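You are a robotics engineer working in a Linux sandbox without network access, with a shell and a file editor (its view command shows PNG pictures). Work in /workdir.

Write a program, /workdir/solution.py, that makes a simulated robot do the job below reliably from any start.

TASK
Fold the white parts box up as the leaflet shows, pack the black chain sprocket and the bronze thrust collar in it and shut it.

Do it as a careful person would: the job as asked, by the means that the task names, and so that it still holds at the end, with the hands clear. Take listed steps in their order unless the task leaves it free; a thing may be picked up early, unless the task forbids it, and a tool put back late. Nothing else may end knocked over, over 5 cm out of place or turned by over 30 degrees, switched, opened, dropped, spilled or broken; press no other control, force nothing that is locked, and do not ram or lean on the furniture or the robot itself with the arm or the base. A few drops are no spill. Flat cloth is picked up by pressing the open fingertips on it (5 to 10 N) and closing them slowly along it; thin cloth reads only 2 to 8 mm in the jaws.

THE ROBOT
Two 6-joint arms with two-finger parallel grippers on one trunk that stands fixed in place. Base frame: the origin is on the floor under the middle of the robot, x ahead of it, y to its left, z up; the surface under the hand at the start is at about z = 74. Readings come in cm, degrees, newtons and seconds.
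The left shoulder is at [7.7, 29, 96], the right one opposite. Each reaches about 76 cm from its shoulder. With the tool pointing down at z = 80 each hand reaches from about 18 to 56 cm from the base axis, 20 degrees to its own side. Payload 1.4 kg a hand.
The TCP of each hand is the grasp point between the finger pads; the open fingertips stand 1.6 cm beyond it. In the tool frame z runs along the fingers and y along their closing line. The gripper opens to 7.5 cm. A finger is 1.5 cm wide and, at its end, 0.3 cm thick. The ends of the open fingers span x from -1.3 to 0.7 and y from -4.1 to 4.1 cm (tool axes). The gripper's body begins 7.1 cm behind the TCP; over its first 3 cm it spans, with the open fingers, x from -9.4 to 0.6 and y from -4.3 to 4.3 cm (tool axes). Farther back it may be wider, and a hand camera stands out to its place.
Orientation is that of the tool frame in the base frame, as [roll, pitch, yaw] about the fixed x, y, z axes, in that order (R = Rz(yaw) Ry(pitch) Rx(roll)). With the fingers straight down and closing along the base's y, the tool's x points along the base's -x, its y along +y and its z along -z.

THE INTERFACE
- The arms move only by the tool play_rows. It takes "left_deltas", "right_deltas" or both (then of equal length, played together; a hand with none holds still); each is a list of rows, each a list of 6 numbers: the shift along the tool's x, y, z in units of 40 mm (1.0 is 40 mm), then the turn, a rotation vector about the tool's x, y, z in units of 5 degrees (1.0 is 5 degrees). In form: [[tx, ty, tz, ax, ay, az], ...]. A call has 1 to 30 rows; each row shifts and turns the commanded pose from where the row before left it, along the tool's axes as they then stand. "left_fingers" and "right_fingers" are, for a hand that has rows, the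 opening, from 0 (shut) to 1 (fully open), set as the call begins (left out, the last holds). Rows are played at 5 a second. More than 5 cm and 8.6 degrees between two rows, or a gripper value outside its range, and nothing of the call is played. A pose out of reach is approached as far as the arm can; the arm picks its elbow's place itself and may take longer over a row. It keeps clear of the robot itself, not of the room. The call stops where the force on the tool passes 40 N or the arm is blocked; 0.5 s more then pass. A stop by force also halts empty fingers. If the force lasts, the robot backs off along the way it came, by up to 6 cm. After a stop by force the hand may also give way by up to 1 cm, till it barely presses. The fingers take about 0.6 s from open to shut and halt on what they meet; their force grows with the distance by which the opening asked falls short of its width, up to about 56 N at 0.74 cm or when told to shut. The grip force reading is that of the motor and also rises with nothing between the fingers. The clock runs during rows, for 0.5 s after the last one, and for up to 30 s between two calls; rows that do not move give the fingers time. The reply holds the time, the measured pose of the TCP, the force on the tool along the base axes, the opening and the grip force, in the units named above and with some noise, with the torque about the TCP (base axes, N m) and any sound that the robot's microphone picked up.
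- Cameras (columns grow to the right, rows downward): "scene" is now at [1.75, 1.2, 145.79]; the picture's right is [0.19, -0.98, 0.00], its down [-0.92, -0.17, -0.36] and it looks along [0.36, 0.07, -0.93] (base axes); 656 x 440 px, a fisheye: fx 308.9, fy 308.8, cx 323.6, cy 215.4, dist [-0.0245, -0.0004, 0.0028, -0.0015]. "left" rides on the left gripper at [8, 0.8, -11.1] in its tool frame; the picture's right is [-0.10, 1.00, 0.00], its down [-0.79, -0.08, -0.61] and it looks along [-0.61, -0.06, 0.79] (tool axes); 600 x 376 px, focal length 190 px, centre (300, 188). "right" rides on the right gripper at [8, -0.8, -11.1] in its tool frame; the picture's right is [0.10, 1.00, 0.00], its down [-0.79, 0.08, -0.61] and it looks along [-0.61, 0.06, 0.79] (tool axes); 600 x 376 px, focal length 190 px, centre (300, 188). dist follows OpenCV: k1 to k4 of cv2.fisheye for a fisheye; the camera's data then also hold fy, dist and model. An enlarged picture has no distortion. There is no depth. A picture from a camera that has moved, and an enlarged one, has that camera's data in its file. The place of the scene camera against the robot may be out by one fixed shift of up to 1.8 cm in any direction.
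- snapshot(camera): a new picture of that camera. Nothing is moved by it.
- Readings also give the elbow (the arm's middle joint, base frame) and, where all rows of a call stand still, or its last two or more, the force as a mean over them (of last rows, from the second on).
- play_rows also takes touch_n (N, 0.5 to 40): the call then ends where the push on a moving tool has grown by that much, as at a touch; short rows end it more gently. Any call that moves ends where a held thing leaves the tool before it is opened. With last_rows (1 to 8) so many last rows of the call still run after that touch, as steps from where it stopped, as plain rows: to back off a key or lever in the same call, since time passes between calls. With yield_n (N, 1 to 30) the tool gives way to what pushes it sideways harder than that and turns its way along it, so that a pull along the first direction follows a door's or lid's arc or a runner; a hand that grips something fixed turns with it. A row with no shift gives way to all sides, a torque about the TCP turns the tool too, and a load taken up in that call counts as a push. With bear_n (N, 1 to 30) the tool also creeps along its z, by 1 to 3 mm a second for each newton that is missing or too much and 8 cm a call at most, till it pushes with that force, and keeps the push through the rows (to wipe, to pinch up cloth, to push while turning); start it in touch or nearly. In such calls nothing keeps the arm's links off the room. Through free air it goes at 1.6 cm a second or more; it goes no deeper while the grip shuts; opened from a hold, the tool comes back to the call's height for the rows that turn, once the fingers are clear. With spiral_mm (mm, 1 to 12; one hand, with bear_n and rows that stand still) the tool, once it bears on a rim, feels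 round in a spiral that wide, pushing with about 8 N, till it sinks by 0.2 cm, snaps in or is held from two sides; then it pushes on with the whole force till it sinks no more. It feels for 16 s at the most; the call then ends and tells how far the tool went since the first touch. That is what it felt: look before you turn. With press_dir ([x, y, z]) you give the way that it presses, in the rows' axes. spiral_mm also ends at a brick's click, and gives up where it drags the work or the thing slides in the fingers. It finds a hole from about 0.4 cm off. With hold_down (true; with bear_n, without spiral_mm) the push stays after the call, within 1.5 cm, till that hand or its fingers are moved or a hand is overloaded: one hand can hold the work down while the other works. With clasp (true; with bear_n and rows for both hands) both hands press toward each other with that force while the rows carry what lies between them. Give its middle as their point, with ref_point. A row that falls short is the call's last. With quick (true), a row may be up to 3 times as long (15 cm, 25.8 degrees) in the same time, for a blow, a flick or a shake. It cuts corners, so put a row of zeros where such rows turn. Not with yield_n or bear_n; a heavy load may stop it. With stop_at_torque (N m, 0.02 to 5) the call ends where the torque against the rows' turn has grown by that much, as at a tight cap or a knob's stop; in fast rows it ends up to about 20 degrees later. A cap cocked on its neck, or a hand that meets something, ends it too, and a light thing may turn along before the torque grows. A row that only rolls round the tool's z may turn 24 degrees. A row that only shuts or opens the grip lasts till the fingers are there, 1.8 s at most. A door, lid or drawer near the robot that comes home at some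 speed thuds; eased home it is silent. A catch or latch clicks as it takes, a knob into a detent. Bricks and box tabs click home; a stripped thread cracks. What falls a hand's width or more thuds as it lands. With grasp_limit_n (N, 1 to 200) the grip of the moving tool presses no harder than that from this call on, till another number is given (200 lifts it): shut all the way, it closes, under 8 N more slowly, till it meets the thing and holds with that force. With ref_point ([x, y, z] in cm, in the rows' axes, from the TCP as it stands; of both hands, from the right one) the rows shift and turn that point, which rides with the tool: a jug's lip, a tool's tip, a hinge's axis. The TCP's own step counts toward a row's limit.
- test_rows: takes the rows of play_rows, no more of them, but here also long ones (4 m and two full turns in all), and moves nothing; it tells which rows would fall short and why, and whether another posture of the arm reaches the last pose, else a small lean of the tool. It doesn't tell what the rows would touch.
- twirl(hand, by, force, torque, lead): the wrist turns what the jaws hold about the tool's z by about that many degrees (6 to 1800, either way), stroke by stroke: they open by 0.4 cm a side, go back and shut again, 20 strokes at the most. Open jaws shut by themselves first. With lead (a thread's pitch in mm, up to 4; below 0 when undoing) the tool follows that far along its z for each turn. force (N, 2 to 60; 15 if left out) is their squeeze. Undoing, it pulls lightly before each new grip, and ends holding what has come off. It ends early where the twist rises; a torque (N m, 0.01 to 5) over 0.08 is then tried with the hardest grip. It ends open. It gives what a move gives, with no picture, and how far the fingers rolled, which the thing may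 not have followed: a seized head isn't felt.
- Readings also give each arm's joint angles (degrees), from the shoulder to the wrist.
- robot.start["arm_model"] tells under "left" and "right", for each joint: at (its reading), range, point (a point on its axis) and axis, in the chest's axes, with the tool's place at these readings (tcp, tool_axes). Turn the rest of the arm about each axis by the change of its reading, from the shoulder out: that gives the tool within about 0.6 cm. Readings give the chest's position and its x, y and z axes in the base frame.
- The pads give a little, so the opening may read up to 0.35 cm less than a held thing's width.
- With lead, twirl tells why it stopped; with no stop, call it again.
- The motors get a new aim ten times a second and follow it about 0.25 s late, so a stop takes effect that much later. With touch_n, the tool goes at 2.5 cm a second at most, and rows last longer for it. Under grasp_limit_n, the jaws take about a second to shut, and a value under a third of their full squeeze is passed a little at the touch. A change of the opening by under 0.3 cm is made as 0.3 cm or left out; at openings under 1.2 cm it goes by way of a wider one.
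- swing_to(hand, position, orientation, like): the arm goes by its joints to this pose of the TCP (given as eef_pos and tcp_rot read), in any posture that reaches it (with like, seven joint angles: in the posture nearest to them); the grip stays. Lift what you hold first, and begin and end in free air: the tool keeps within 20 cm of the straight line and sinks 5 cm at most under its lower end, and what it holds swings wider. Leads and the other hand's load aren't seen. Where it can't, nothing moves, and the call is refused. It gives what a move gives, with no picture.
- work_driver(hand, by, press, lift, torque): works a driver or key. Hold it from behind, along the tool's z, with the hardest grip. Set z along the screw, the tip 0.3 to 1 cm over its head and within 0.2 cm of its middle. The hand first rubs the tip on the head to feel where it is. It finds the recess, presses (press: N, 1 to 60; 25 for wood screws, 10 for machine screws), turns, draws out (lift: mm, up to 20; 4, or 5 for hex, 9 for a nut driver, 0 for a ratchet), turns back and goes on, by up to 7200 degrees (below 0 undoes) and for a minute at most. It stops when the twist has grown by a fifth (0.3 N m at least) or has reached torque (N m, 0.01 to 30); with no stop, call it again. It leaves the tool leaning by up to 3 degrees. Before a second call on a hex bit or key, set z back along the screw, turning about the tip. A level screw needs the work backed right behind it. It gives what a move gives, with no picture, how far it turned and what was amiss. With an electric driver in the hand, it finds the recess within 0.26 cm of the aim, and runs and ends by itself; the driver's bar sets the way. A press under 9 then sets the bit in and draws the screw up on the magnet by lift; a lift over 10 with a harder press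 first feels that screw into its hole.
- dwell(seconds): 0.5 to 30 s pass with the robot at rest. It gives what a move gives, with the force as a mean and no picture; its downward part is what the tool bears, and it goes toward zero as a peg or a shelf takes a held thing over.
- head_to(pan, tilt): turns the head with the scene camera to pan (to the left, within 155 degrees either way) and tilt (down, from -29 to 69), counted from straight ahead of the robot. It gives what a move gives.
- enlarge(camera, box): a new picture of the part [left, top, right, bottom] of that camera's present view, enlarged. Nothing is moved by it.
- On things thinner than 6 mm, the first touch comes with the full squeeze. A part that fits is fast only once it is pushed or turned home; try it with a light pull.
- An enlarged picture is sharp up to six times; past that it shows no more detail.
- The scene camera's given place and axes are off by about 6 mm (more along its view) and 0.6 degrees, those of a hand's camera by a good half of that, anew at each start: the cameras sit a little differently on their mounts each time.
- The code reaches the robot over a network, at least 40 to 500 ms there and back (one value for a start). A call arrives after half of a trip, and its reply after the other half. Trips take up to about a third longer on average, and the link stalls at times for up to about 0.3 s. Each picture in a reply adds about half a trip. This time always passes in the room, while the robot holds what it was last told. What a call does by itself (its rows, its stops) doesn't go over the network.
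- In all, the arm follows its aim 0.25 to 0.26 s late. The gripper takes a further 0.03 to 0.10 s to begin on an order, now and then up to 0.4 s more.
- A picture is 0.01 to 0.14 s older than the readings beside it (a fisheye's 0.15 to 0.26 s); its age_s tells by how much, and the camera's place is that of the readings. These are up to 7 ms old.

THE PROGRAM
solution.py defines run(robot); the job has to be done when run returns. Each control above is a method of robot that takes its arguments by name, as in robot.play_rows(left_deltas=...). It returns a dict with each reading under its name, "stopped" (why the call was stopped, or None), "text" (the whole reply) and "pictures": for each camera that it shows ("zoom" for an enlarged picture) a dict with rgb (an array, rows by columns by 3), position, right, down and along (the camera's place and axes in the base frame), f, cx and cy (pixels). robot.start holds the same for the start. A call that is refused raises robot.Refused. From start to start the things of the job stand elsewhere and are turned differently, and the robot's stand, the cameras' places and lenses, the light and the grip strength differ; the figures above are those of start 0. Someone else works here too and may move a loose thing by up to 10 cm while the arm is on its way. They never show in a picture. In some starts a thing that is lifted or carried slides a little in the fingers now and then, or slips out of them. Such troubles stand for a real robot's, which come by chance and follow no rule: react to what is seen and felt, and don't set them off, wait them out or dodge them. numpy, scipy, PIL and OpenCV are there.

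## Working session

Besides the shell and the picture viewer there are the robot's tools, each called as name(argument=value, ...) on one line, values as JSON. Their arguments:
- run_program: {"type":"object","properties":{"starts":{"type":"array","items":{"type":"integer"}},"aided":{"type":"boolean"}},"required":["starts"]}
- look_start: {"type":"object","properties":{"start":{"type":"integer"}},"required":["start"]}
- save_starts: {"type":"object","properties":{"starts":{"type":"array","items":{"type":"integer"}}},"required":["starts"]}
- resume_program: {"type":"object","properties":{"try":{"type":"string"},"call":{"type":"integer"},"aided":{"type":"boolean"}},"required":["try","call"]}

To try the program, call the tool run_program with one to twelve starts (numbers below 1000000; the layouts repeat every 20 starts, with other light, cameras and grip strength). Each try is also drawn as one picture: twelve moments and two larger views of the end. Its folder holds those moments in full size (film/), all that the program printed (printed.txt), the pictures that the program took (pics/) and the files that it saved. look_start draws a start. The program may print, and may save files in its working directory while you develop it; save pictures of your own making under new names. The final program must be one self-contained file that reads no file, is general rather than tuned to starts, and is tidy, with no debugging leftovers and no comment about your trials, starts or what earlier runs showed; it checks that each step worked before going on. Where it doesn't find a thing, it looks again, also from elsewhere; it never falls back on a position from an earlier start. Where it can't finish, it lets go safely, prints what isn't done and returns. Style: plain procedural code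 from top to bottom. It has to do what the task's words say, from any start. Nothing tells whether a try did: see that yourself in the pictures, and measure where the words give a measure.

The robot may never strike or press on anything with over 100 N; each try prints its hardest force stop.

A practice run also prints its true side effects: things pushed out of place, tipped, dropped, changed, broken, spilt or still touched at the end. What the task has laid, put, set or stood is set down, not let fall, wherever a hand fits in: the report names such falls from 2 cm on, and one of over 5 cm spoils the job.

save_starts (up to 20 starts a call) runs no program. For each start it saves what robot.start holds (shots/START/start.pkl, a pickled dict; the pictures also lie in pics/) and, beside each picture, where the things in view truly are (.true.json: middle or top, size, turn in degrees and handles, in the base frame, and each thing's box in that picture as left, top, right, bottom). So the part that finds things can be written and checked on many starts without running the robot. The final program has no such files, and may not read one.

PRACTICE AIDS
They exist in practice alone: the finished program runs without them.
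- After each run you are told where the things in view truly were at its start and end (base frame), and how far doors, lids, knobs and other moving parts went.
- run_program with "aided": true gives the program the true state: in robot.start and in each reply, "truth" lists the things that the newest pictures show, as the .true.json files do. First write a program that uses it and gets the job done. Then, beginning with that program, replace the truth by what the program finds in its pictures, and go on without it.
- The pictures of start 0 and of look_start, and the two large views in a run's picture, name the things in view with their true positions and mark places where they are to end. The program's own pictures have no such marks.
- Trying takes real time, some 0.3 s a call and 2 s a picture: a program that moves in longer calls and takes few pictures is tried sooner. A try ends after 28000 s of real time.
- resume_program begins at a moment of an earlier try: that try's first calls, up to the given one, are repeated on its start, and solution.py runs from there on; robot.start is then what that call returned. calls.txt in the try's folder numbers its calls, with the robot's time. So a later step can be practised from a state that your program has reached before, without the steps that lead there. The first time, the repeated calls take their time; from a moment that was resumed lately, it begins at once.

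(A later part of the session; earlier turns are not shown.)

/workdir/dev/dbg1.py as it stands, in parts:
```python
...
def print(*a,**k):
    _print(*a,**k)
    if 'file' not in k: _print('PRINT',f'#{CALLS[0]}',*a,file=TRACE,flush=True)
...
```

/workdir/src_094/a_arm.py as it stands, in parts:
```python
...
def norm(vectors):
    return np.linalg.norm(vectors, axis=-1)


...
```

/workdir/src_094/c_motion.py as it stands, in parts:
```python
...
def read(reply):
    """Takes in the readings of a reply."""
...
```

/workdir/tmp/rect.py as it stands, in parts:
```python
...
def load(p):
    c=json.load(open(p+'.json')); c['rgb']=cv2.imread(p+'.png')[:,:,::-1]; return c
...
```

```bash
cd /workdir && export OMP_NUM_THREADS=1 && cat dev/dbg0.py dev/dbg1.py | cut -c1-260 | head -120; cat tmp/steps.py; for s in 62 64; do echo == $s; cat runs/094_start$s/printed.txt | head -20; done
```

```text
import pickle, time, json
np.set_printoptions(precision=2, suppress=True, linewidth=200)
def overlay(view,x,good=None,k=2):
    e=edges_in_view(view,x); im=cv2.resize(view.rgb[:,:,::-1],None,fx=k,fy=k,interpolation=cv2.INTER_CUBIC)
    for i in np.where(e.seen)[0]:
        cv2.circle(im,tuple(((e.pixels[i]+0.5)*k*4-2).round().astype(int).tolist()),5,(0,200,0) if good is None or good[i] else (0,0,255),-1,shift=2)
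    return im
import sys, base64, zlib
LOG=[]; CALLS=[0]
class Counting:
    def __init__(s,r): s.r=r; s.Refused=r.Refused; s.start=r.start
    def __getattr__(s,n):
        def f(**k):
            CALLS[0]+=1; r=getattr(s.r,n)(**k)
            if 'truth' in r: S.truth={t['name']:t for t in r['truth']}
            return r
        return f
_read=read
def read(reply):
    for l in reply['text'].split('\n'):
        if not l.startswith(('left_','right_','chest','head','time_s','left joints','right joints','stops so far')): trace('  >>',l[:200])
    S.time=reply['time_s']; S.grip={h:reply[h+'_gripper_force'] for h in HANDS}
    if 'out of reach' in reply['text']: trace('SHORT ROW')
    return _read(reply)
TN={'front':'front wall','top':'wall top','inner':'inner wall','back':'back wall','lid':'lid','flap':'lid flap'}
for s,a in ((-1,'left'),(1,'right')):
    TN['side',s]=a+' side'; TN['wing',s]=a+' lid wing'; TN['ear',s,-1]=a+' front ear'; TN['ear',s,1]=a+' back ear'
def short(n): return n if isinstance(n,str) else n[0][0]+''.join('-+'[k>0] for k in n[1:])
def true_x():
    x=S.x.copy(); T=getattr(S,'truth',{}); b=T.get('white parts box')
    for n,t in TN.items():
        if 'white parts box '+t in T: x[SLOT[n]]=np.radians(T['white parts box '+t]['now'])
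    if b: x[:3]=b['centre'][0],b['centre'][1],np.radians(b['yaw'])
    else:
        _,_,ax,pv=panel_frames(np.r_[0,0,0,x[3:]])
        for n in ('back','front','lid','inner','flap'):
            t=T.get('white parts box '+TN[n])
            if t:
                k=NAMES.index(n); x[2]=np.arctan2(t['axis'][1],t['axis'][0])-np.arctan2(ax[k][1],ax[k][0]); x[:2]=t['pivot'][:2]-(spin(2,x[2])@pv[k])[:2]; break
    if x[SLOT['front']]<0.8 and 'white parts box wall top' in T and 'white parts box inner wall' in T: x[SLOT['inner']]+=x[SLOT['top']]; x[SLOT['top']]=0
    x[2]=S.x[2]+(x[2]-S.x[2]+np.pi)%(2*np.pi)-np.pi
    return x
def state():
    T=getattr(S,'truth',{}); b=T.get('white parts box')
    return ' '.join(f"{short(n)}={T['white parts box '+t]['now']:.0f}" for n,t in TN.items() if 'white parts box '+t in T and abs(T['white parts box '+t]['now'])>1.5)+(f" B{b['centre']},{b['yaw']:.0f},{b['tilt']}" if b else '')
TRACE=open('trace.txt','w')
def trace(*a): print(*a,file=TRACE,flush=True)
def say(tag,out=False):
    trace('==',f'{S.time:.0f} #{CALLS[0]}',tag,state())
    if out: print(f'{S.time:.0f} #{CALLS[0]}',tag,state())
def savelog(): pickle.dump((S.arms,LOG,S.table_edge),open('log.pkl','wb'))
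def parts_state(arm):
    T=getattr(S,'truth',{}); return f"tip {pose_at(arm,arm.q)[0].round(1)} est {np.round(S.parts,1).tolist()} "+' '.join(f"{k[:3]}{T[k]['centre']}t{T[k].get('tilt')}" for k in ('black chain sprocket','bronze thrust collar') if k in T)
_play=play
def play(arm,aims,**k):
    try: r=None; _play(arm,aims,**k); r=True
    except Failed as e: r=False; err=e
    f=sys._getframe(1)
    while f.f_code.co_name in('move','glide','<listcomp>'): f=f.f_back
    at=k.get('at',TIP); aim=(pose_at(arm,arm.aim,at)[0]-[S.x[0],S.x[1],TABLE])@spin(2,S.x[2])
    trace(f'#{CALLS[0]} {f.f_code.co_name}:{f.f_lineno-f.f_code.co_firstlineno}',arm.hand[0],aim.round(1),'d',(where(arm,at)-aim).round(1),'F',(arm.felt@spin(2,S.x[2])).round(),f'op {arm.opening:.2f} g {S.grip[arm.hand]:.0f}','' if r else 'STOP',state() if f.f
    if not r: raise err
_see=see
def see(view,creases,roughly=False):
    x0,c0=S.x.copy(),S.cov.copy(); t=time.time(); ok=_see(view,creases,roughly); xt=true_x(); d=S.x-xt; LOG.append((view,x0.copy(),c0.copy(),creases,xt,roughly))
    wrong={short(n):round(float(np.degrees(d[SLOT[n]])),1) for n in NAMES[1:] if abs(d[SLOT[n]])>0.035}
    msg=f"  look {len(LOG)-1} #{CALLS[0]} {view.name[0]} ok={ok} {S.good.sum() if ok else 0}/{S.share if ok else 0:.2f} dpose {d[:2].round(1)} {np.degrees(d[2]):.1f} {wrong} {time.time()-t:.1f}s "+state(); trace(msg)
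    if AIDED and (not ok and S.cov[0,0]>2.2 or ok and  (norm(d[:2])>3 or abs(d[2])>0.08 or abs(np.delete(d,[SLOT['top'],SLOT['inner']])[3:15]).max()>0.15)):
        trace('VISION RESET'); S.x,S.cov=x0,c0; S.x[:17]=xt[:17]; S.x[:2]+=getattr(S,'off',0); S.x[PLAY]=0; forget(POSE,[.3,.3,.02]); forget(CREASES,.02); forget(PLAY,0.003)
        S.x,S.cov,_,S.good=fit(view,S.x,S.x,S.cov,(8,5,3,2)); S.share=0; return True
    if ok: S.off=d[:2]
    return ok
AIDED=True; RETRY=False; SCENE_TAGS=(); SCENES=[]
def keep_scene():
    v=overview(10,62); SCENES.append((v,S.x.copy(),S.cov.copy(),true_x(),list(S.parts),S.table_edge,S.table_end,S.leaflet)); pickle.dump((S.arms,SCENES),open('scenes.pkl','wb'))
_print=print
def print(*a,**k):
    _print(*a,**k)
    if 'file' not in k: _print('PRINT',f'#{CALLS[0]}',*a,file=TRACE,flush=True)
def wrap(name):
    f=globals()[name]
    def g(*a,**k):
        r=f(*a,**k); say(name+' '+' '.join(short(x.name) + ' '+x.arm.hand[0] if hasattr(x,'name') and hasattr(x,'arm') else str(np.round(x,1)) for x in a if hasattr(x,'name') or isinstance(x,(int,float,np.ndarray)))); return r
    globals()[name]=g
for n in 'drag carry pick_up prise bend press_over fold_ear roll_front let_go pack lift_lid swing_lid tuck_flap press_home shut_lid'.split():
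    if n in globals(): wrap(n)
def zoom(cen=(0,0,3),size=110):
    if not hasattr(S,'scene'): S.scene=make_view('scene',S.robot.snapshot(camera='scene')['pictures']['scene'])
    q=project(S.scene,S.scene.p,S.scene.R,to_room(cen,np.eye(3))[0])
    S.robot.enlarge(camera='scene',box=[int(q[0]-size/2),int(q[1]-size/2),int(q[0]+size/2),int(q[1]+size/2)])
def checkpoint(tag):
    keep={k:v for k,v in vars(S).items() if k not in('robot','scene','seen','way','heard','next_steps')}
    pickle.dump((keep,CALLS[0]),open(f'ck_{tag}.pkl','wb')); say('CHECKPOINT '+tag); savelog()
def restore(robot,blob):
    keep,CALLS[0]=pickle.loads(zlib.decompress(base64.b64decode(blob))); vars(S).update(keep); S.robot=Counting(robot); S.way=None; S.heard=''; S.next_steps=[]; read(robot.start)
    for a in S.arms.values(): a.loaded=False
    S.parts=[getattr(p,'place',p) for p in S.parts if not getattr(p,'packed',False)]
def begin(robot):
    global T0; T0=time.time()
    try:
        get_ready(Counting(robot))
        for arm in S.arms.values(): attempt(calibrate,arm)
        P=[S.truth[k]['centre'][:2] for k in ('black chain sprocket','bronze thrust collar') if k in getattr(S,'truth',{})]
        trace('room',S.table_edge,S.table_end,S.leaflet.foot,S.leaflet.half_width,S.leaflet.axes[:,0],S.parts,P)
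        for h in HANDS: trace("mount",S.x[MOUNT[h]][6:9],np.degrees(S.x[MOUNT[h]][9:]),np.degrees(S.x[MOUNT[h]][:6]))
        attempt(put_aside); trace('parts',S.parts); checkpoint('0')
    finally: savelog()
def resync(robot, blob, call):
    restore(robot, blob); CALLS[0] = call; S.next_steps=[]
    read(robot.start)
    for arm in S.arms.values():
        p, R = forward(arm, arm.q)[2:]
        swing(arm, inverse(arm, p + [0, 0, 1], R))
    S.robot.snapshot(camera='scene'); read(S.robot.dwell(seconds=0.5)); S.x[:17] = true_x()[:17]
def do_steps(first=0,last=99):
    steps=list_steps()
    try:
        for k,(_,do,ways,*goal) in enumerate(steps):
            if first<=k<last:
                S.next_steps=[step[2] for step in steps[k+1:] if step[2]]
steps=list_steps()
for k,(_,do,ways,*goal) in enumerate(steps):
    S.next_steps=[step[2] for step in steps[k+1:] if step[2]]; do(ways,*goal)
== 62
the box can't be brought within reach; trying again
the box can't be brought within reach; trying again
the box can't be brought within reach; trying again
the box can't be brought within reach; trying again
the box can't be brought within reach; trying again
Stopped, because the box can't be brought within reach. Not done: checking the back ears, packing the parts, shutting the lid.
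== 64
the part isn't in the fingers; trying again
the box can't be brought within reach; trying again
the box can't be brought within reach; trying again
the box can't be brought within reach; trying again
the box can't be brought within reach; trying again
the box can't be brought within reach; trying again
Stopped, because the box can't be brought within reach. Not done: checking the back ears, packing the parts, shutting the lid.
```

```bash
cd /workdir && export OMP_NUM_THREADS=1 && python3 dry.py 2 "
for nm,a in ((('side',1),90),(('side',-1),90),('front',90),('top',84),('inner',96),(('ear',1,-1),90),(('ear',-1,-1),90),(('ear',1,1),80),(('ear',-1,1),84),(('wing',1),90),(('wing',-1),90),('flap',60)): S.x[SLOT[nm]]=np.radians(a)
S.x[:3]=36.7,2.4,np.radians(-5)
S.parts=[np.array([50.3,-26.9]),np.array([39.5,-32.4])]
for s in (1,-1):
  for label,holds in (('front',[at_front(x) for x in (70,90,110)]),('lid',on_blank(20,10)),('lid2',on_blank(22,25))):
    w=ways_to_turn(('ear',s,1),holds); print(s,label); b,m=survey(w); why(w,(36.7,2.4,-5)); 
    o=m.argmax(); why(w,(b[o,0],b[o,1],np.degrees(b[o,2])))
" 2>&1 | tail -70
```

```text
parts [[61.0, -10.0], [41.0, -18.0]] [[50.0, -27.0], [40.0, -33.0]] 94
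1 front
  n>1 0 of 1155 best [44. 21.] 32.0 0.0
    l slack 20@1 J4 room 10.4 r slack -3@0 J6 room 12.4 gap [12.2 12.   3.7 11.2 12. ]
    l slack 20@1 J4 room 10.4 r slack 24@0 J6 room 12.0 gap [11.3 11.9  3.4 10.6 11.6]
    r slack -14@0 Jstr room 7.2 l slack -20@3 J4 room 6.0 gap [-5.5 -5.6 -5.8 -4.3 -4.4]
    r slack -14@0 Jstr room 7.2 l slack -25@3 J4 room 6.5 gap [-4.6 -4.6 -4.6 -2.7 -2.7]
    l slack 27@3 J4 room 11.4 r slack 0@0 J6 room 8.4 gap [11.7 11.9  4.5 12.  12.6]
    l slack 27@3 J4 room 11.4 r slack -14@0 Jstr room 6.6 gap [16.1 13.1  7.8 15.2 13.8]
    l slack 27@3 J4 room 11.4 r slack -14@0 Jstr room 6.6 gap [18.4 15.6 11.4 19.  15.6]
    r slack -14@0 Jstr room 5.9 l slack -22@3 J4 room 6.5 gap [-3.2 -3.3 -3.5 -3.4 -3.5]
1 lid
  n>1 0 of 1155 best [ 38. -12.] 16.0 -0.0
    l slack 20@1 J4 room 10.4 r slack -14@0 Jstr room 6.7 gap [-0.1 -1.4 -0.9 -1.  -2.1]
    l slack 20@1 J4 room 10.4 r slack -14@0 Jstr room 1.9 gap [ 1.2 -0.4  1.2 -0.4 -1.2]
    r slack -14@0 Jstr room 7.2 l slack 41@3 J4 room 8.7 gap [3.8 8.7 6.6 3.5 9.3]
    l slack -36@1 J6 room 10.9 r slack -14@0 Jstr room 6.7 gap [-2.2 -1.1  3.  -2.5 -1.3]
    l slack -0@0 Jstr room 8.3 r slack 4@3 J4 room 2.7 gap [-4.3 -3.8 -3.1 -5.7 -5.9]
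    r slack 14@1 J4 room 9.6 l slack -6@3 J6 room 5.9 gap [0.9 6.7 6.1 1.2 7. ]
    l slack -0@0 Jstr room 8.3 r slack -18@0 J6 room 5.9 gap [-3.8 -3.  -1.7 -6.  -6.3]
    r slack 14@1 J4 room 9.6 l slack 52@3 J4 room 2.4 gap [-1.4  5.3  3.6  1.   6.2]
1 lid2
  n>1 45 of 1155 best [32. -3.] 0.0 1.8
    r slack -14@0 Jstr room 7.2 l slack 36@3 J4 room 9.1 gap [ 8.1 13.4 11.4  9.4 16.3]
    l slack 20@1 J4 room 10.4 r slack -19@3 J4 room -0.8 gap [3.1 0.9 3.4 2.5 0.3]
    l slack 20@1 J4 room 10.4 r slack -20@3 J4 room 4.3 gap [-0.5 -0.5  0.3 -0.8 -0.6]
    l slack -36@1 J6 room 10.9 r slack -20@3 J4 room 4.3 gap [-1.5 -1.5  2.2 -1.8 -1.7]
    r slack 11@2 J4 room 9.1 l slack 43@0 J3 room 1.9 gap [ 6.3 10.   8.   7.4 13.2]
    l slack 25@3 J4 room 11.0 r slack -19@3 J4 room -0.8 gap [1.8 2.  4.3 1.4 1.2]
    l slack 25@3 J4 room 11.0 r slack -20@3 J4 room 1.7 gap [2.4 4.2 2.6 2.  3. ]
    l slack -36@3 J6 room 10.4 r slack -20@3 J4 room 1.7 gap [-1.7  1.2  5.2 -1.9  0.5]
-1 front
  n>1 0 of 1155 best [35. 30.] 8.0 0.3
    l slack 37@4 J4 room 4.7 r slack 24@0 J6 room 12.0 gap [14.7  9.8  4.  14.2 10.9]
    l slack 37@4 J4 room 4.7 r slack -3@0 J6 room 12.4 gap [14.4  9.9  3.8 13.6 11.1]
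    r slack -14@0 Jstr room 5.1 l slack -20@3 J4 room 6.0 gap [-3.7  3.5  1.9 -2.2  2.7]
    r slack -14@0 Jstr room 5.1 l slack -25@3 J4 room 6.5 gap [-2.6  2.2 -1.4 -1.4  1.1]
    l slack 30@2 J3 room 2.6 r slack 4@0 J6 room 8.1 gap [15.1 10.6  4.8 14.3 11.3]
    r slack -14@0 Jstr room -1.3 l slack 31@3 J4 room 10.5 gap [ 0.8 -1.8 -0.4  0.1 -2.2]
    r slack -14@0 Jstr room -1.3 l slack 15@3 J4 room 11.4 gap [-1.3  0.7  0.7 -3.4 -1.5]
    r slack -14@0 Jstr room -1.3 l slack 2@3 J4 room 10.4 gap [-3.2 -1.8 -2.  -5.6 -4.3]
-1 lid
  n>1 0 of 1155 best [30.5  3. ] 0.0 -0.0
    l slack 37@4 J4 room 4.7 r slack -14@0 Jstr room 6.7 gap [-5.8 -1.8 -1.2 -3.7 -1.3]
    l slack 37@4 J4 room 4.7 r slack -14@0 Jstr room 1.9 gap [-4.3 -3.8 -3.7 -4.2 -3.3]
    r slack -14@0 Jstr room 5.1 l slack 41@3 J4 room 8.7 gap [1.1 5.5 8.  2.1 6.3]
    l slack -42@2 J6 room 3.3 r slack -14@0 Jstr room 6.7 gap [-4.7 -4.2 -4.  -4.3 -4.2]
    r slack -0@2 J6 room 1.9 l slack 40@0 J3 room 0.8 gap [1.1 5.5 8.  0.4 6.3]
    l slack 25@0 J6 room 1.6 r slack -14@0 Jstr room 2.1 gap [-5.1 -1.4 -1.6 -4.4 -1.7]
    l slack 25@0 J6 room 1.6 r slack -14@0 Jstr room 0.0 gap [-3.4 -4.  -3.8 -4.9 -2.1]
    r slack -51@3 J6 room -1.9 l slack 40@0 J3 room 0.8 gap [3.  6.7 6.1 2.7 7.1]
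-1 lid2
  n>1 0 of 1155 best [30.5  3. ] 0.0 -0.0
    r slack -14@0 Jstr room 5.1 l slack 36@3 J4 room 9.1 gap [ 3.5 10.2 13.4  7.8 13.2]
    l slack 37@4 J4 room 4.7 r slack -19@3 J4 room -0.8 gap [-4.9 -3.2 -2.2 -4.5 -1.4]
    l slack 37@4 J4 room 4.7 r slack -20@3 J4 room 4.3 gap [-4.3 -2.  -1.4 -2.3 -1.8]
    l slack -42@2 J6 room 3.3 r slack -20@3 J4 room 4.3 gap [-5.  -4.9 -4.8 -3.8 -4.3]
    r slack -0@2 J6 room 1.9 l slack 40@0 J3 room 0.4 gap [ 3.3 10.2 13.4  5.4 13.2]
    l slack 25@0 J6 room 1.6 r slack -19@3 J4 room -0.9 gap [-4.8 -3.1 -3.  -5.  -2.5]
    l slack 25@0 J6 room 1.6 r slack -20@3 J4 room -0.3 gap [-4.4 -0.8 -0.6 -3.8 -0.6]
    r slack -51@3 J6 room -1.9 l slack 40@0 J3 room 0.4 gap [ 6.6 11.  10.4  7.4 13.7]
```

```bash
cd /workdir && export OMP_NUM_THREADS=1 && python3 dry.py 2 "
for nm,a in ((('side',1),90),(('side',-1),90),('front',90),('top',84),('inner',96),(('ear',1,-1),90),(('ear',-1,-1),90),(('ear',1,1),80),(('ear',-1,1),84),(('wing',1),90),(('wing',-1),90),('flap',60)): S.x[SLOT[nm]]=np.radians(a)
S.x[:3]=36.7,2.4,np.radians(-5)
S.parts=[np.array([50.3,-26.9]),np.array([39.5,-32.4])]
for s in (1,-1):
  for u in (-4.5,0,4.5):
    for h in (50,70,90,110,130):
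      w=ways_to_turn(('ear',s,1),[at_front(h,u=u)]); print(s,u,h,end=' '); b,m=survey(w)
" 2>&1 | tail -70
```

```text
parts [[61.0, -10.0], [41.0, -18.0]] [[50.0, -27.0], [40.0, -33.0]] 94
1 -4.5 50   n>1 6 of 1155 best [45.5  6. ] 40.0 1.4
1 -4.5 70   n>1 75 of 1155 best [45.5 18. ] 40.0 2.8
1 -4.5 90   n>1 187 of 1155 best [44. 24.] 24.0 2.5
1 -4.5 110   n>1 268 of 1155 best [41. 27.] 8.0 2.1
1 -4.5 130   n>1 0 of 1155 best [ 32. -12.] 0.0 0.9
1 0 50   n>1 0 of 1155 best [ 38. -12.] 16.0 -0.0
1 0 70   n>1 0 of 1155 best [44. 21.] 32.0 0.0
1 0 90   n>1 0 of 1155 best [ 38. -12.] 16.0 -0.0
1 0 110   n>1 0 of 1155 best [ 38. -12.] 16.0 -0.0
1 0 130   n>1 0 of 1155 best [33.5 27. ] 0.0 -0.0
1 4.5 50   n>1 0 of 1155 best [ 38. -12.] 16.0 -0.0
1 4.5 70   n>1 0 of 1155 best [ 38. -12.] 16.0 -0.0
1 4.5 90   n>1 0 of 1155 best [ 38. -12.] 16.0 -0.0
1 4.5 110   n>1 0 of 1155 best [41. 12.] -16.0 -0.0
1 4.5 130   n>1 0 of 1155 best [41. 15.] -32.0 -0.0
-1 -4.5 50   n>1 0 of 1155 best [39.5 24. ] -40.0 -0.0
-1 -4.5 70   n>1 0 of 1155 best [39.5 -3. ] 8.0 -0.0
-1 -4.5 90   n>1 0 of 1155 best [41. 12.] 8.0 -0.0
-1 -4.5 110   n>1 0 of 1155 best [ 36.5 -12. ] 8.0 -0.0
-1 -4.5 130   n>1 0 of 1155 best [38. 27.] 0.0 -0.0
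-1 0 50   n>1 0 of 1155 best [41. 15.] -48.0 -0.0
-1 0 70   n>1 0 of 1155 best [39.5  3. ] 16.0 -0.0
-1 0 90   n>1 0 of 1155 best [ 36.5 -12. ] 8.0 -0.0
-1 0 110   n>1 0 of 1155 best [35. 30.] 8.0 0.3
-1 0 130   n>1 2 of 1155 best [33.5 30. ] -8.0 1.0
-1 4.5 50   n>1 0 of 1155 best [39.5 21. ] -48.0 -0.2
-1 4.5 70   n>1 46 of 1155 best [42.5 12. ] 32.0 1.5
-1 4.5 90   n>1 220 of 1155 best [33.5  0. ] 8.0 2.6
-1 4.5 110   n>1 359 of 1155 best [41. -9.] -32.0 2.9
-1 4.5 130   n>1 354 of 1155 best [44.  0.] -40.0 3.5
```

```bash
cd /workdir && for r in 087 088 089 090 091 092 093; do for d in runs/${r}_start*; do f=$(ls $d/trace.txt $d/*/trace.txt 2>/dev/null | head -1); [ -n "$f" ] && echo $d $(grep -E "^== .*(CHECKPOINT 7|CHECKPOINT 8|CHECKPOINT 11)" $f | sed -E 's/.*CHECKPOINT ([0-9]+).*(e-\+=[0-9]+).*(e\+\+=[0-9]+).*/\1:\2,\3/' | tr '\n' ' '); done; done 2>/dev/null | head -60; for s in 60 61 62 63 64 65 66 67 68 69 70 71; do ls runs/094_start$s | tr '\n' ' '; break; done
```

```text
runs/087_start40 7:e-+=86,e++=86 8:e-+=86,e++=86 11:e-+=85,e++=86
runs/087_start41 7:e-+=86,e++=87 8:e-+=86,e++=87 11:e-+=85,e++=86
runs/087_start42 7:e-+=85,e++=86 8:e-+=85,e++=86 11:e-+=84,e++=85
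runs/087_start43 7:e-+=86,e++=86 8:e-+=86,e++=86 11:e-+=85,e++=85
runs/087_start44 7:e-+=86,e++=84 8:e-+=86,e++=84 11:e-+=85,e++=83
runs/087_start45 7:e-+=85,e++=86 8:e-+=85,e++=86 11:e-+=84,e++=85
runs/087_start46 7:e-+=86,e++=83 8:e-+=86,e++=83 11:e-+=85,e++=82
runs/087_start47 7:e-+=86,e++=84 8:e-+=86,e++=84 11:e-+=85,e++=83
runs/087_start48 7:e-+=86,e++=86 8:e-+=86,e++=86 11:e-+=85,e++=85
runs/087_start49 7:e-+=86,e++=86
runs/087_start50 7:e-+=85,e++=84 8:e-+=85,e++=84 11:e-+=84,e++=83
runs/087_start58 7:e-+=84,e++=86 8:e-+=84,e++=86 11:e-+=83,e++=85
runs/088_start49
runs/089_start49
runs/090_start49
runs/091_start49 8:e-+=85,e++=85
runs/092_start49
runs/093_start49 8:e-+=86,e++=85
calls.txt film film.png pics printed.txt solution.py 
```

```bash
cd /workdir && export OMP_NUM_THREADS=1 && python3 dry.py 11 "
arm=S.arms['right']; print(S.table_edge,S.table_end,arm.base)
for y in np.arange(-8,-41,-2):
  row=''
  for x in np.arange(16,66,2):
    try:
      g=grips(arm,np.array([x,y],float)); lean=np.degrees(np.arccos(-g[1][2,2])); row+=f'{lean:3.0f}'
    except Failed:
      t,gaps=tools_at(arm,np.array([x,y],float)); row+='  X' if gaps.max()>-9 else '  R'
  print(f'{y:4d}',row)
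print('    ',''.join(f'{x:3d}' for x in np.arange(16,66,2)))
" 2>&1 | tail -70; cat tmp/room.json | head -c 1500; echo; cat runs/094_start71/printed.txt
```

```text
parts [[37.0, -6.0], [27.0, -12.0]] [[50.0, -26.0], [29.0, -33.0]] 94
20.0 -39.0 [  6. -30.  96.]
  -8   X  X 30 15  5  0  0  0  0  0  0  0  0  0  0  0  0  0 10 15 20 20 25 30 35
 -10   X  X 30 15  5  0  0  0  0  0  0  0  0  0  0  0  0  0  5 10 15 20 25 30 35
 -12   X  X 30 15  5  0  0  0  0  0  0  0  0  0  0  0  0  0  0 10 15 20 25 30 35
 -14   X  X 30 15  5  0  0  0  0  0  0  0  0  0  0  0  0  0  0  5 15 15 20 25 30
 -16   X 20 30 15  5  0  0  0  0  0  0  0  0  0  0  0  0  0  0  5 10 15 20 25 30
 -18   X 20 30 10  5  0  0  0  0  0  0  0  0  0  0  0  0  0  0  0 10 15 20 25 30
 -20   X 20 30 10  5  0  0  0  0  0  0  0  0  0  0  0  0  0  0  0 10 15 20 25 30
 -22   X  X 30 15 10  0  0  0  0  0  0  0  0  0  0  0  0  0  0  0  5 15 20 20 25
 -24   X  X 30 15  5  0  0  0  0  0  0  0  0  0  0  0  0  0  0  0  5 10 15 20 25
 -26   X 20 30 15  5  0  0  0  0  0  0  0  0  0  0  0  0  0  0  0 10 10 15 20 25
 -28   X  X 30 10  5  0  0  0  0  0  0  0  0  0  0  0  0  0  0  5 10 10 15 20 25
 -30   X 20 30 20 10  0  0  0  0  0  0  0  0  0  0  0  0 45 45 45 45 45 45 55 55
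 -32   X  X 30 10  5  0  0  0  0  0  0  0  0  0  0 40 45 55 55 55 55 55 55  X  X
 -34   X 20 30 15  5  0  0  0  0  0  0  0 30 40 55 55 55  X  X  X  X  X  X  X  X
 -36   X  X 30 15  5  0  0  0  0  0  0 25 35 45 55  X  X  X  X  X  X  X  X  X  X
 -38   X  X 30 15 10  0  0  0  0  0  0 30 35 45 50  X  X  X  X  X  X  X  X  X  X
 -40   X 20 30 10  5  0  0  0  0  0  0  0 50 45  X  X  X  X  X  X  X  X  X  X  X
      16 18 20 22 24 26 28 30 32 34 36 38 40 42 44 46 48 50 52 54 56 58 60 62 64
{"0": {"edge": 24.0, "end": -39.5, "foot": [67, 26], "yaw": -88, "parts": [[40.5, -20.7], [61.5, -8.5]]}, "1": {"edge": 23.5, "end": -50.0, "foot": [71, 5], "yaw": -98, "parts": [[53.2, -16.7], [38.2, -13.8]]}, "2": {"edge": 23.5, "end": -40.0, "foot": [69, 25], "yaw": -84, "parts": [[61.0, -10.1], [41.4, -17.6]]}, "3": {"edge": 21.0, "end": -39.0, "foot": [60, 22], "yaw": -91, "parts": [[24.8, -1.0], [42.0, -20.7]]}, "4": {"edge": 20.0, "end": -29.5, "foot": [55, 42], "yaw": -90, "parts": [[46.9, -11.2], [56.2, 1.5]]}, "5": {"edge": 18.0, "end": -34.5, "foot": [60, 36], "yaw": -90, "parts": [[41.0, 1.5], [30.7, -0.3]]}, "6": {"edge": 17.5, "end": -49.5, "foot": [53, 18], "yaw": -87, "parts": [[34.1, -24.8], [52.1, -18.4]]}, "7": {"edge": 19.5, "end": -39.5, "foot": [66, 18], "yaw": -99, "parts": [[38.4, -17.7], [50.3, -17.9]]}, "8": {"edge": 20.0, "end": -34.0, "foot": [50, 28], "yaw": -81, "parts": [[55.1, -3.4], [24.6, -20.1]]}, "9": {"edge": 20.0, "end": -33.5, "foot": [64, 36], "yaw": -110, "parts": [[61.4, -4.3], [49.8, -3.9]]}, "10": {"edge": 24.0, "end": -39.5, "foot": [66, 22], "yaw": -96, "parts": [[46.7, -24.2], [60.4, -11.3]]}, "11": {"edge": 20.0, "end": -39.0, "foot": [60, 32], "yaw": -90, "parts": [[36.8, -6.4], [27.3, -12.2]]}, "12": {"edge": 25.0, "end": -39.0, "foot": [68, 16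], "yaw": -81, "parts": [[37.1, -7.8], [54.0, -16.6]]}, "13": {"edge": 19.0, "end": -40.25, "foot": [61, 12], "yaw": -87, "parts": [[48.2, -5.5], [44.9, -15.3]]}, "14": {"edge": 18.5, "e
the tabs haven't clicked; trying again
the left hand stopped short: stopped in row 2 (left hand): the force on the tool passed its limit at 40 N (the readings are from after the stop); the commanded pose is now the measured one; trying again
a part isn't where it was; trying again
a part is out of reach; trying again
a part is out of reach; trying again
a part is out of reach; trying again
a part is out of reach; trying again
Stopped, because a part is out of reach. Not done: packing the parts, shutting the lid.
```

View /workdir/runs/094_start71/film.png

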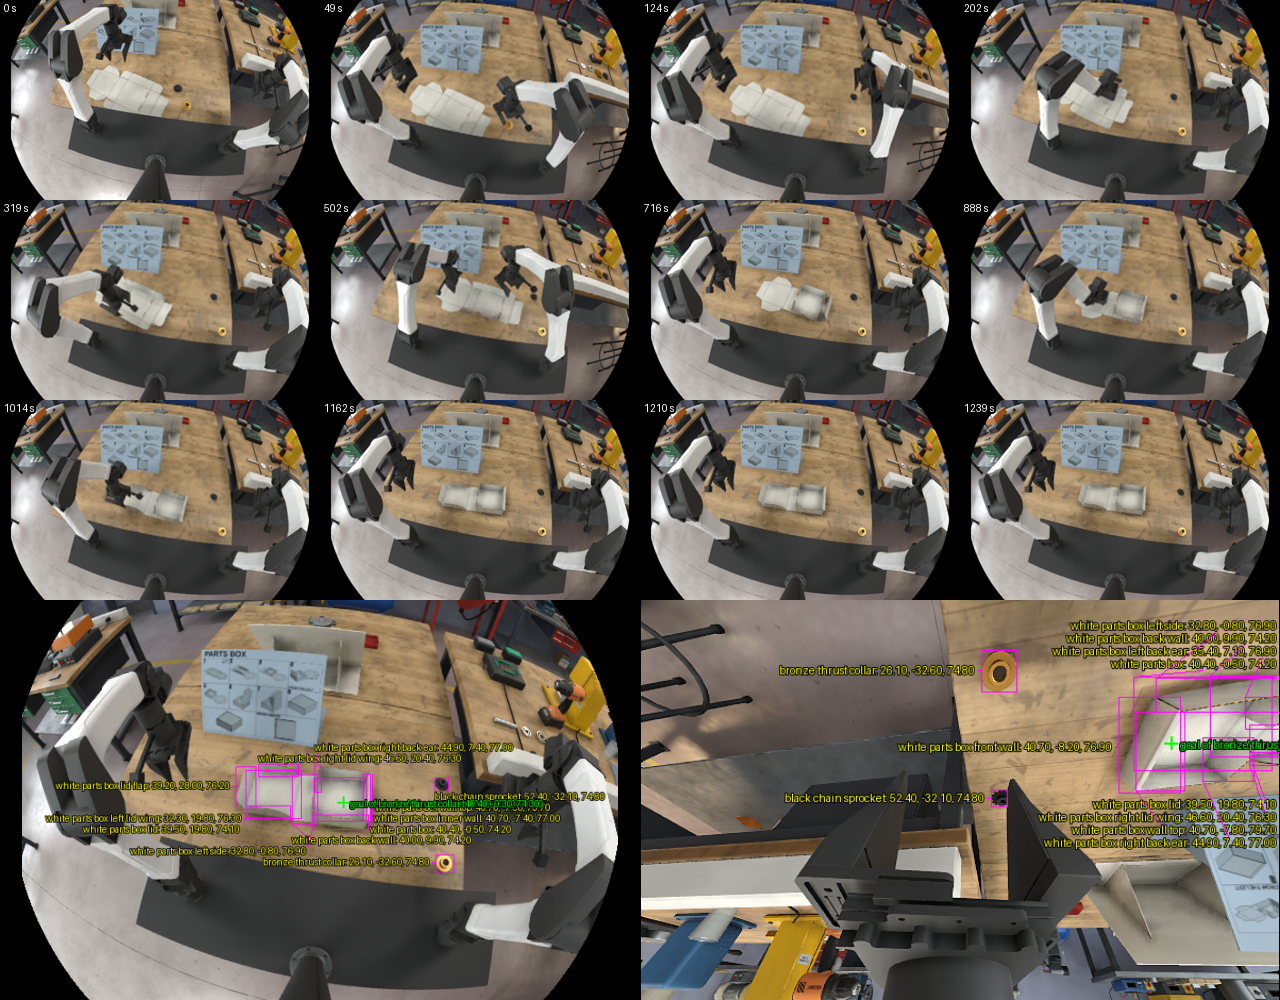

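```bash
cd /workdir && export OMP_NUM_THREADS=1 && ls shots | tr '\n' ' '; ls runs/094_start71/pics | grep -c scene; ls runs/094_start71/pics | grep scene | head -20; ls runs/094_start71/pics | grep right.png | tail -20; python3 - <<'E'
import json
R=json.load(open('tmp/room.json'))
print([(k,v['edge'],v['end']) for k,v in R.items()])
E
```

```text
0 1 10 11 12 13 14 15 16 17 18 19 2 3 4 5 6 7 8 9 34
000_scene.json
000_scene.png
004_scene.json
004_scene.png
006_scene.json
006_scene.png
375_scene.json
375_scene.png
377_scene.json
377_scene.png
499_scene.json
499_scene.png
501_scene.json
501_scene.png
598_scene.json
598_scene.png
600_scene.json
600_scene.png
608_scene.json
608_scene.png
064_right.png
260_right.png
278_right.png
280_right.png
297_right.png
339_right.png
379_right.png
590_right.png
591_right.png
593_right.png
602_right.png
603_right.png
612_right.png
613_right.png
622_right.png
623_right.png
632_right.png
633_right.png
642_right.png
643_right.png
[('0', 24.0, -39.5), ('1', 23.5, -50.0), ('2', 23.5, -40.0), ('3', 21.0, -39.0), ('4', 20.0, -29.5), ('5', 18.0, -34.5), ('6', 17.5, -49.5), ('7', 19.5, -39.5), ('8', 20.0, -34.0), ('9', 20.0, -33.5), ('10', 24.0, -39.5), ('11', 20.0, -39.0), ('12', 25.0, -39.0), ('13', 19.0, -40.25), ('14', 18.5, -38.5), ('15', 19.0, -39.0), ('16', 19.5, -44.0), ('17', 19.0, -39.0), ('18', 19.5, -35.0), ('19', 20.5, -43.5)]
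```

```bash
cd /workdir && sed -n 1,75p src/d_vision.py
```

```text
# ---------------------------------------------------------------- seeing the box

APEX = np.array([0.6, 0.15, 1.6])  # the corner of a fingertip that the hand's camera sees
SLOP = np.radians([0.1, 0.1, 0.1, 0.25, 0.25, 0.25])  # the joints' play from one picture to the next


def make_view(name, picture):
    """A picture, its camera's data and the state of the arms as it was taken."""
    red, green, blue = np.moveaxis(picture["rgb"].astype(np.float32), 2, 0)
    return SimpleNamespace(
        name=name, rgb=picture["rgb"], dist=picture.get("dist"),
        white=cv2.GaussianBlur(np.maximum(np.minimum(green, blue) - 0.5 * red, 0), (0, 0), 0.6),
        f=np.array([picture["f"], picture.get("fy", picture["f"])]),
        centre=np.array([picture["cx"], picture["cy"]]) - 0.5,
        p=np.array(picture["position"], float),
        R=Rotation.from_matrix(np.array([picture[k] for k in ("right", "down", "along")]).T).as_matrix(),
        arms={arm.hand: (arm.q, arm.sent - arm.q, arm.opening) for arm in S.arms.values()})


def link_angles(arm, q, pull, x):
    """Where the links truly are when the motors read q and are pulled that far further."""
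    return q + x[MOUNT[arm.hand]][:6] + sag(arm, q) - BACKLASH * np.clip(pull, -0.03, 0.03)


def turning(axes, pivots):
    """Twists (turn, then shift of the origin) of rotations about these lines."""
    return np.c_[axes, np.cross(pivots, axes)]


def shifting(axes):
    return np.c_[0 * axes, axes]


def camera_pose(view, x):
    """The camera's true place and axes, and how each entry of the estimate would move it."""
    twists, mount = np.zeros((len(x), 6)), x[MOUNT[view.name]][-6:]
    if view.name == "scene":
        eye, axes, frame = view.p + mount[:3], matrix(mount[3:]) @ view.R, np.eye(3)
        twists[PLAY] = np.r_[shifting(frame) * 5, turning(frame, eye) * 0.05]
    else:
        arm, (q, pull, _) = S.arms[view.name], view.arms[view.name]
        _, _, p, R = forward(arm, q)
        points, joint_axes, tcp, frame = forward(arm, link_angles(arm, q, pull, x) + x[PLAY])
        eye = tcp + frame @ ((view.p - p) @ R + mount[:3])
        axes = frame @ matrix(mount[3:]) @ R.T @ view.R
        twists[PLAY] = twists[MOUNT[view.name]][:6] = turning(joint_axes, points)
    twists[MOUNT[view.name]][-6:] = np.r_[shifting(frame.T), turning(frame.T, eye)]
    return eye, axes, twists


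def project(view, eye, axes, points):
    x, y, z = np.moveaxis((points - eye) @ axes, -1, 0)
    if view.dist is None:
        scale = 1 / np.maximum(z, 0.1)
    else:
        r = np.maximum(np.hypot(x, y), 1e-9)
        t = np.arctan2(r, z)
        scale = t * np.polyval([*view.dist[::-1], 1], t * t) / r
    return np.stack([x * scale, y * scale], -1) * view.f + view.centre


def sample(image, pixels):
    return map_coordinates(image, [pixels[..., 1], pixels[..., 0]], order=1, mode="nearest")


def in_plain_view(view, x, eye, points, pixels):
    """Which points lie in the picture and are hidden by neither arm."""
    height, width = view.white.shape
    free = np.all((pixels > 4) & (pixels < [width - 5, height - 5]), -1) & ~behind_fingers(view, pixels)
    rays = (points - eye) / norm(points - eye)[..., None]
    for hand, (q, pull, opening) in view.arms.items():
        if hand != view.name:
            centres, radii = balls(S.arms[hand], link_angles(S.arms[hand], q, pull, x), opening)
```

```bash
cd /workdir && python3 - <<'E'
import cv2,numpy as np,json
ims=[]
for n in (1,4,8,11,12,13,16,18,19,0,6,9):
    im=cv2.imread(f'shots/{n}/pics/000_scene.png')[0:330,330:656]; cv2.putText(im,str(n),(5,20),0,.7,(0,255,255),2); ims.append(im)
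cv2.imwrite('tmp/bench.png',np.vstack([np.hstack(ims[i:i+4]) for i in (0,4,8)]))
E
```

```text
(no output)
```

View /workdir/tmp/bench.png

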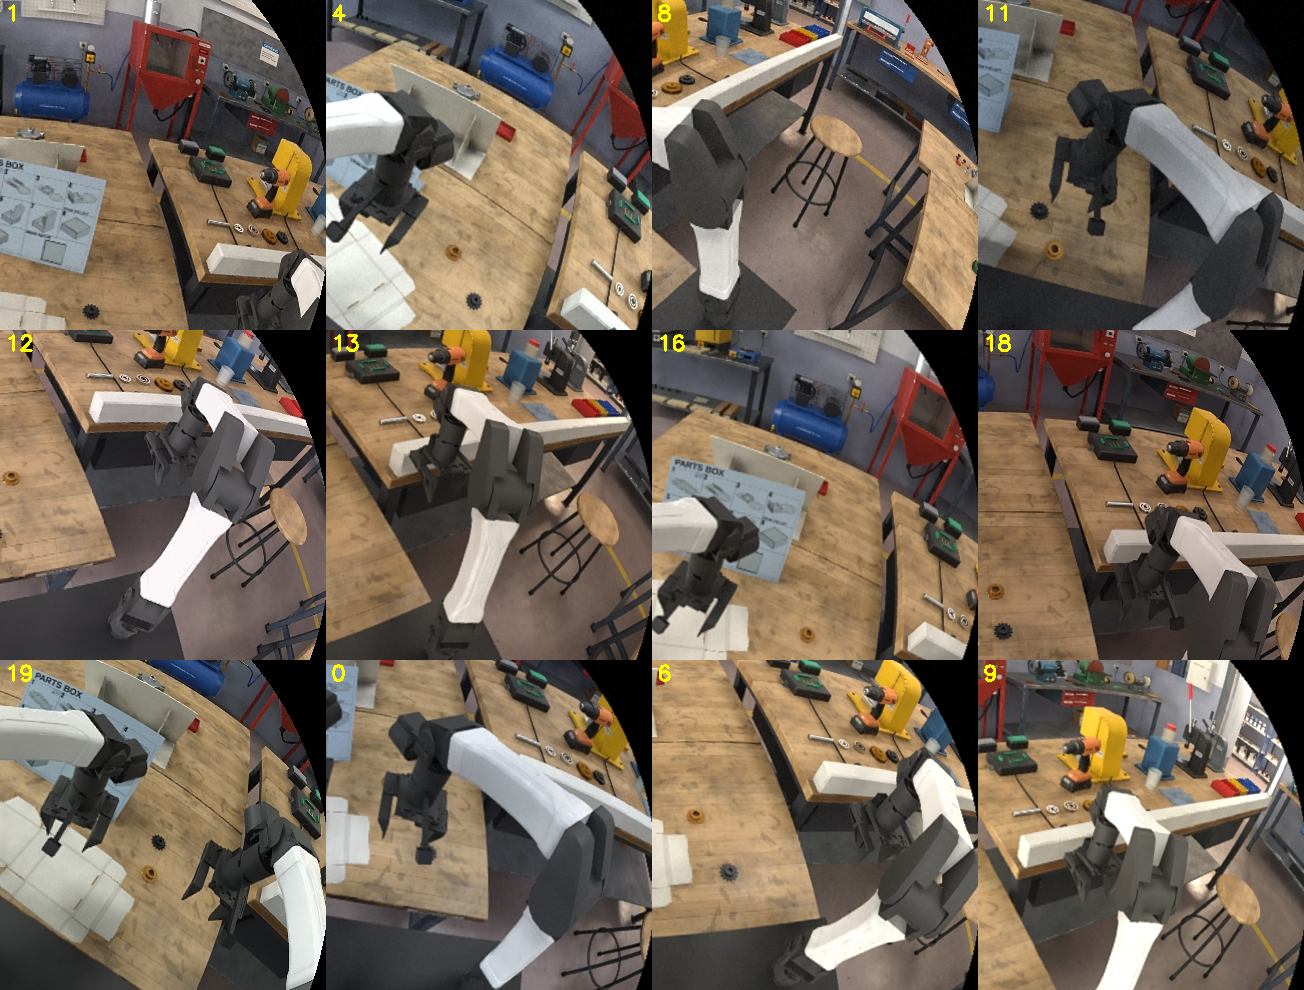

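```bash
cd /workdir && python3 - <<'E'
import cv2,numpy as np,json
d='runs/094_start71/pics/'
a=cv2.imread(d+'600_scene.png'); b=cv2.imread(d+'590_right.png'); c=cv2.imread(d+'593_right.png'); e=cv2.imread(d+'064_right.png')
def g(im):
    im=im.copy()
    for x in range(0,im.shape[1],50): cv2.line(im,(x,0),(x,6),(0,255,255)); cv2.putText(im,str(x),(x+2,16),0,.35,(0,255,255))
    for y in range(0,im.shape[0],50): cv2.line(im,(0,y),(6,y),(0,255,255)); cv2.putText(im,str(y),(8,y+4),0,.35,(0,255,255))
    return np.pad(im,((0,440-im.shape[0]),(0,656-im.shape[1]),(0,0)))
cv2.imwrite('tmp/bench.png',np.vstack([np.hstack([g(a),g(b)]),np.hstack([g(c),g(e)])]))
for n in ('600_scene','590_right','593_right','064_right'): print(n,open(d+n+'.json').read().replace('\n','').replace('  ','')[:420])
E
```

```text
600_scene {"position": [2.83, 1.31, 146.61], "right": [0.1742, -0.9847, 0.0], "down": [-0.8697, -0.1539, -0.469], "along": [0.4618, 0.0817, -0.8832], "f": 308.9, "cx": 323.6, "cy": 215.4, "fy": 308.8, "dist": [-0.0245, -0.0004, 0.0028, -0.0015], "model": "fisheye", "age_s": 0.205}
590_right {"position": [40.93, -9.73, 97.23], "right": [-0.9908, -0.1164, 0.0696], "down": [-0.0535, 0.8071, 0.5879], "along": [-0.1246, 0.5788, -0.8059], "f": 189.6, "cx": 300.0, "cy": 188.0, "age_s": 0.02}
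593_right {"position": [38.09, -29.36, 95.18], "right": [-0.1082, 0.9939, 0.0215], "down": [0.8422, 0.08, 0.5333], "along": [0.5283, 0.0758, -0.8457], "f": 189.6, "cx": 300.0, "cy": 188.0, "age_s": 0.049}
064_right {"position": [32.17, -12.12, 93.3], "right": [-0.6462, 0.7618, 0.045], "down": [0.6541, 0.5224, 0.5471], "along": [0.3934, 0.383, -0.8358], "f": 189.6, "cx": 300.0, "cy": 188.0, "age_s": 0.043}
```

View /workdir/tmp/bench.png

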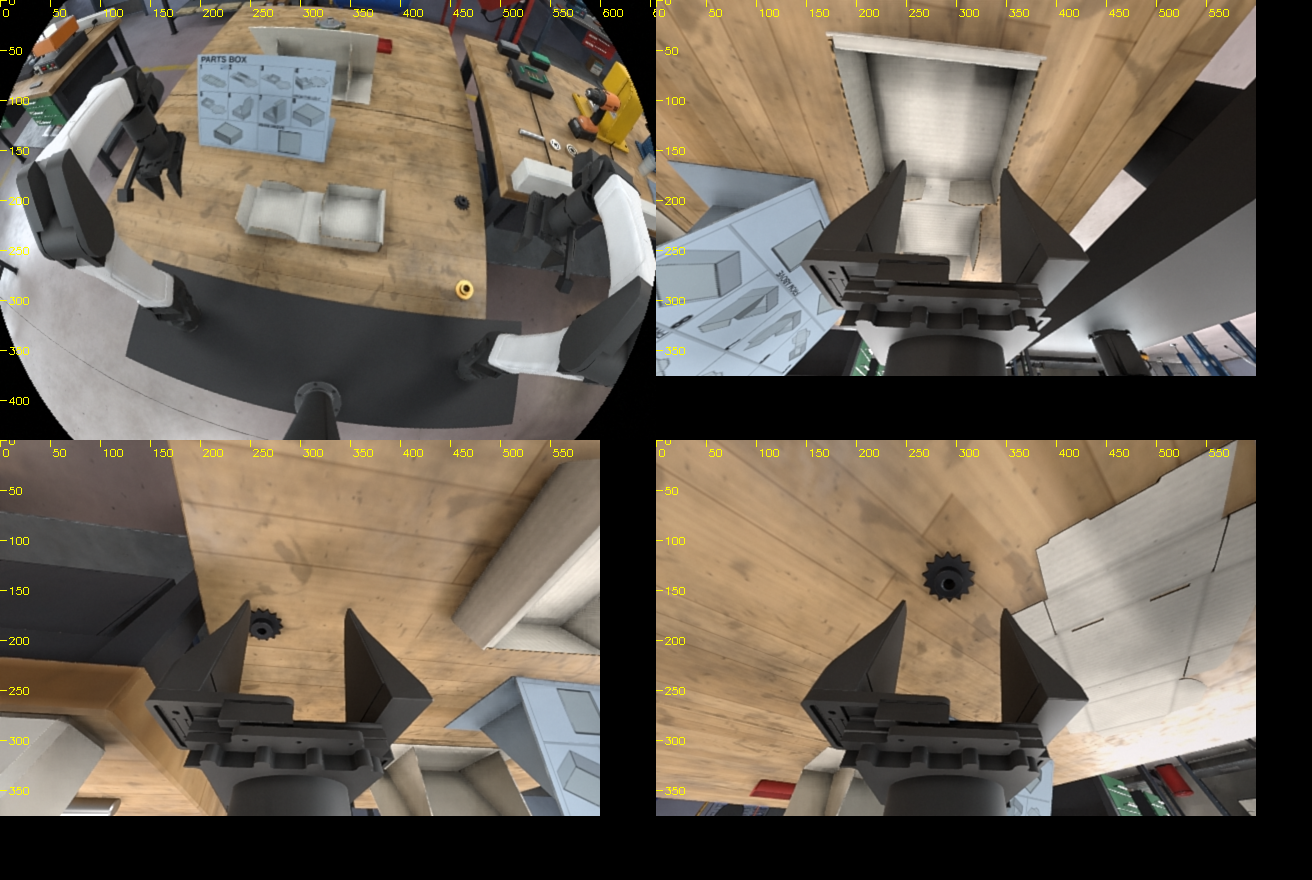

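```bash
cd /workdir && python3 - <<'E'
import cv2,numpy as np,json
d='runs/094_start71/pics/'
a=cv2.imread(d+'600_scene.png')[140:240,470:570]; c=cv2.imread(d+'593_right.png')[200:376,0:176]
cv2.imwrite('tmp/bench.png',np.hstack([cv2.resize(a,(600,600),interpolation=cv2.INTER_CUBIC),cv2.resize(c,(600,600),interpolation=cv2.INTER_CUBIC)]))
E
```

```text
(no output)
```

View /workdir/tmp/bench.png

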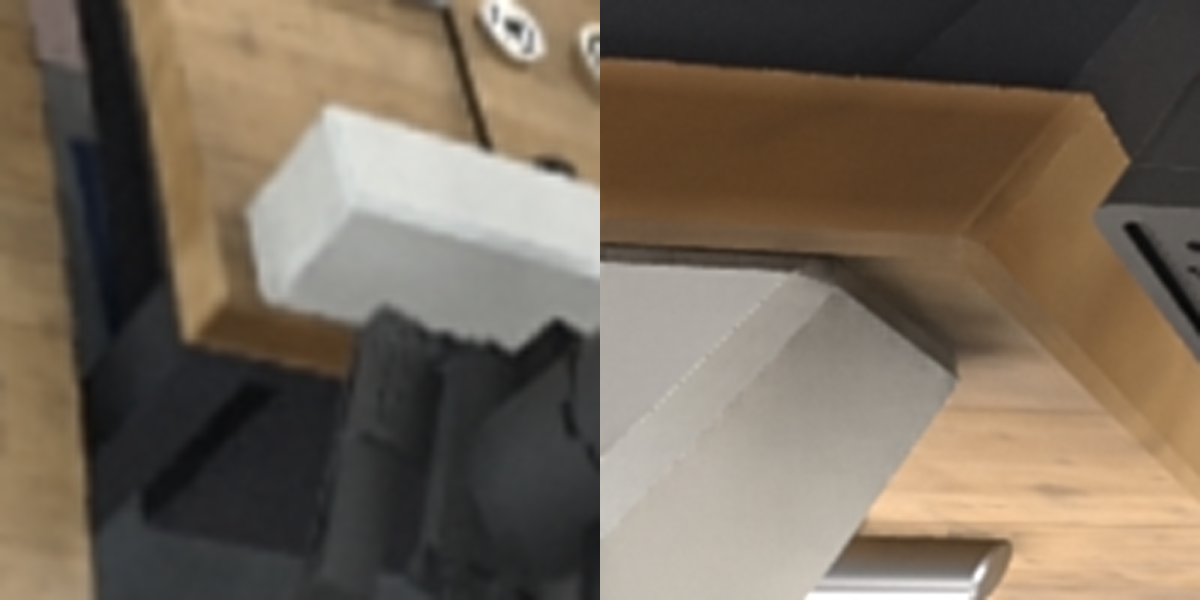

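```bash
cd /workdir && python3 - <<'E'
import cv2,numpy as np,json
d='runs/094_start71/pics/'
def ray(n,px):
    c=json.load(open(d+n+'.json')); R=np.array([c[k] for k in('right','down','along')]).T
    x=(px[0]-c['cx'])/c['f']; y=(px[1]-c['cy'])/c['f']
    if 'dist' in c:
        td=np.hypot(x,y); t=td
        for _ in range(20): t=td/np.polyval([*c['dist'][::-1],1],t*t)
        x,y=x/td*np.tan(t),y/td*np.tan(t)
    v=R@[x,y,1]; return np.array(c['position']),v/np.linalg.norm(v)
def tri(a,b):
    a=ray('600_scene',(470+a[0]/6,140+a[1]/6)); b=ray('593_right',((b[0]-600)*176/600,200+b[1]*176/600))
    t=np.linalg.lstsq(np.c_[a[1],-b[1]],b[0]-a[0],rcond=None)[0]; print((a[0]+t[0]*a[1]).round(1),(b[0]+t[1]*b[1]).round(1))
tri((187,343),(1088,93)); tri((225,308),(962,238)); tri((270,302),(815,262)); tri((248,215),(958,375))
for px in ((484,300),(485,250),(484,200),(478,150),(465,80)):
    p,v=ray('600_scene',px); print((p+v*(74-p[2])/v[2]).round(1))
for px in ((466,40),(478,100),(493,160)):
    p,v=ray('600_scene',px); print('b',(p+v*(82-p[2])/v[2]).round(1))
E
```

```text
[ 48.  -38.1  86. ] [ 47.8 -38.3  86. ]
[ 48.3 -38.7  88.6] [ 48.4 -38.6  88.6]
[ 49.2 -41.4  88.6] [ 49.3 -41.3  88.6]
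[ 54.4 -41.5  88. ] [ 54.3 -41.7  88. ]
[ 23.4 -37.6  74. ]
[ 37.9 -38.2  74. ]
[ 54.5 -39.2  74. ]
[ 74.9 -39.5  74. ]
[116.4 -40.4  74. ]
b [141.5 -43.   82. ]
b [ 92.7 -39.3  82. ]
b [ 64.3 -39.9  82. ]
```

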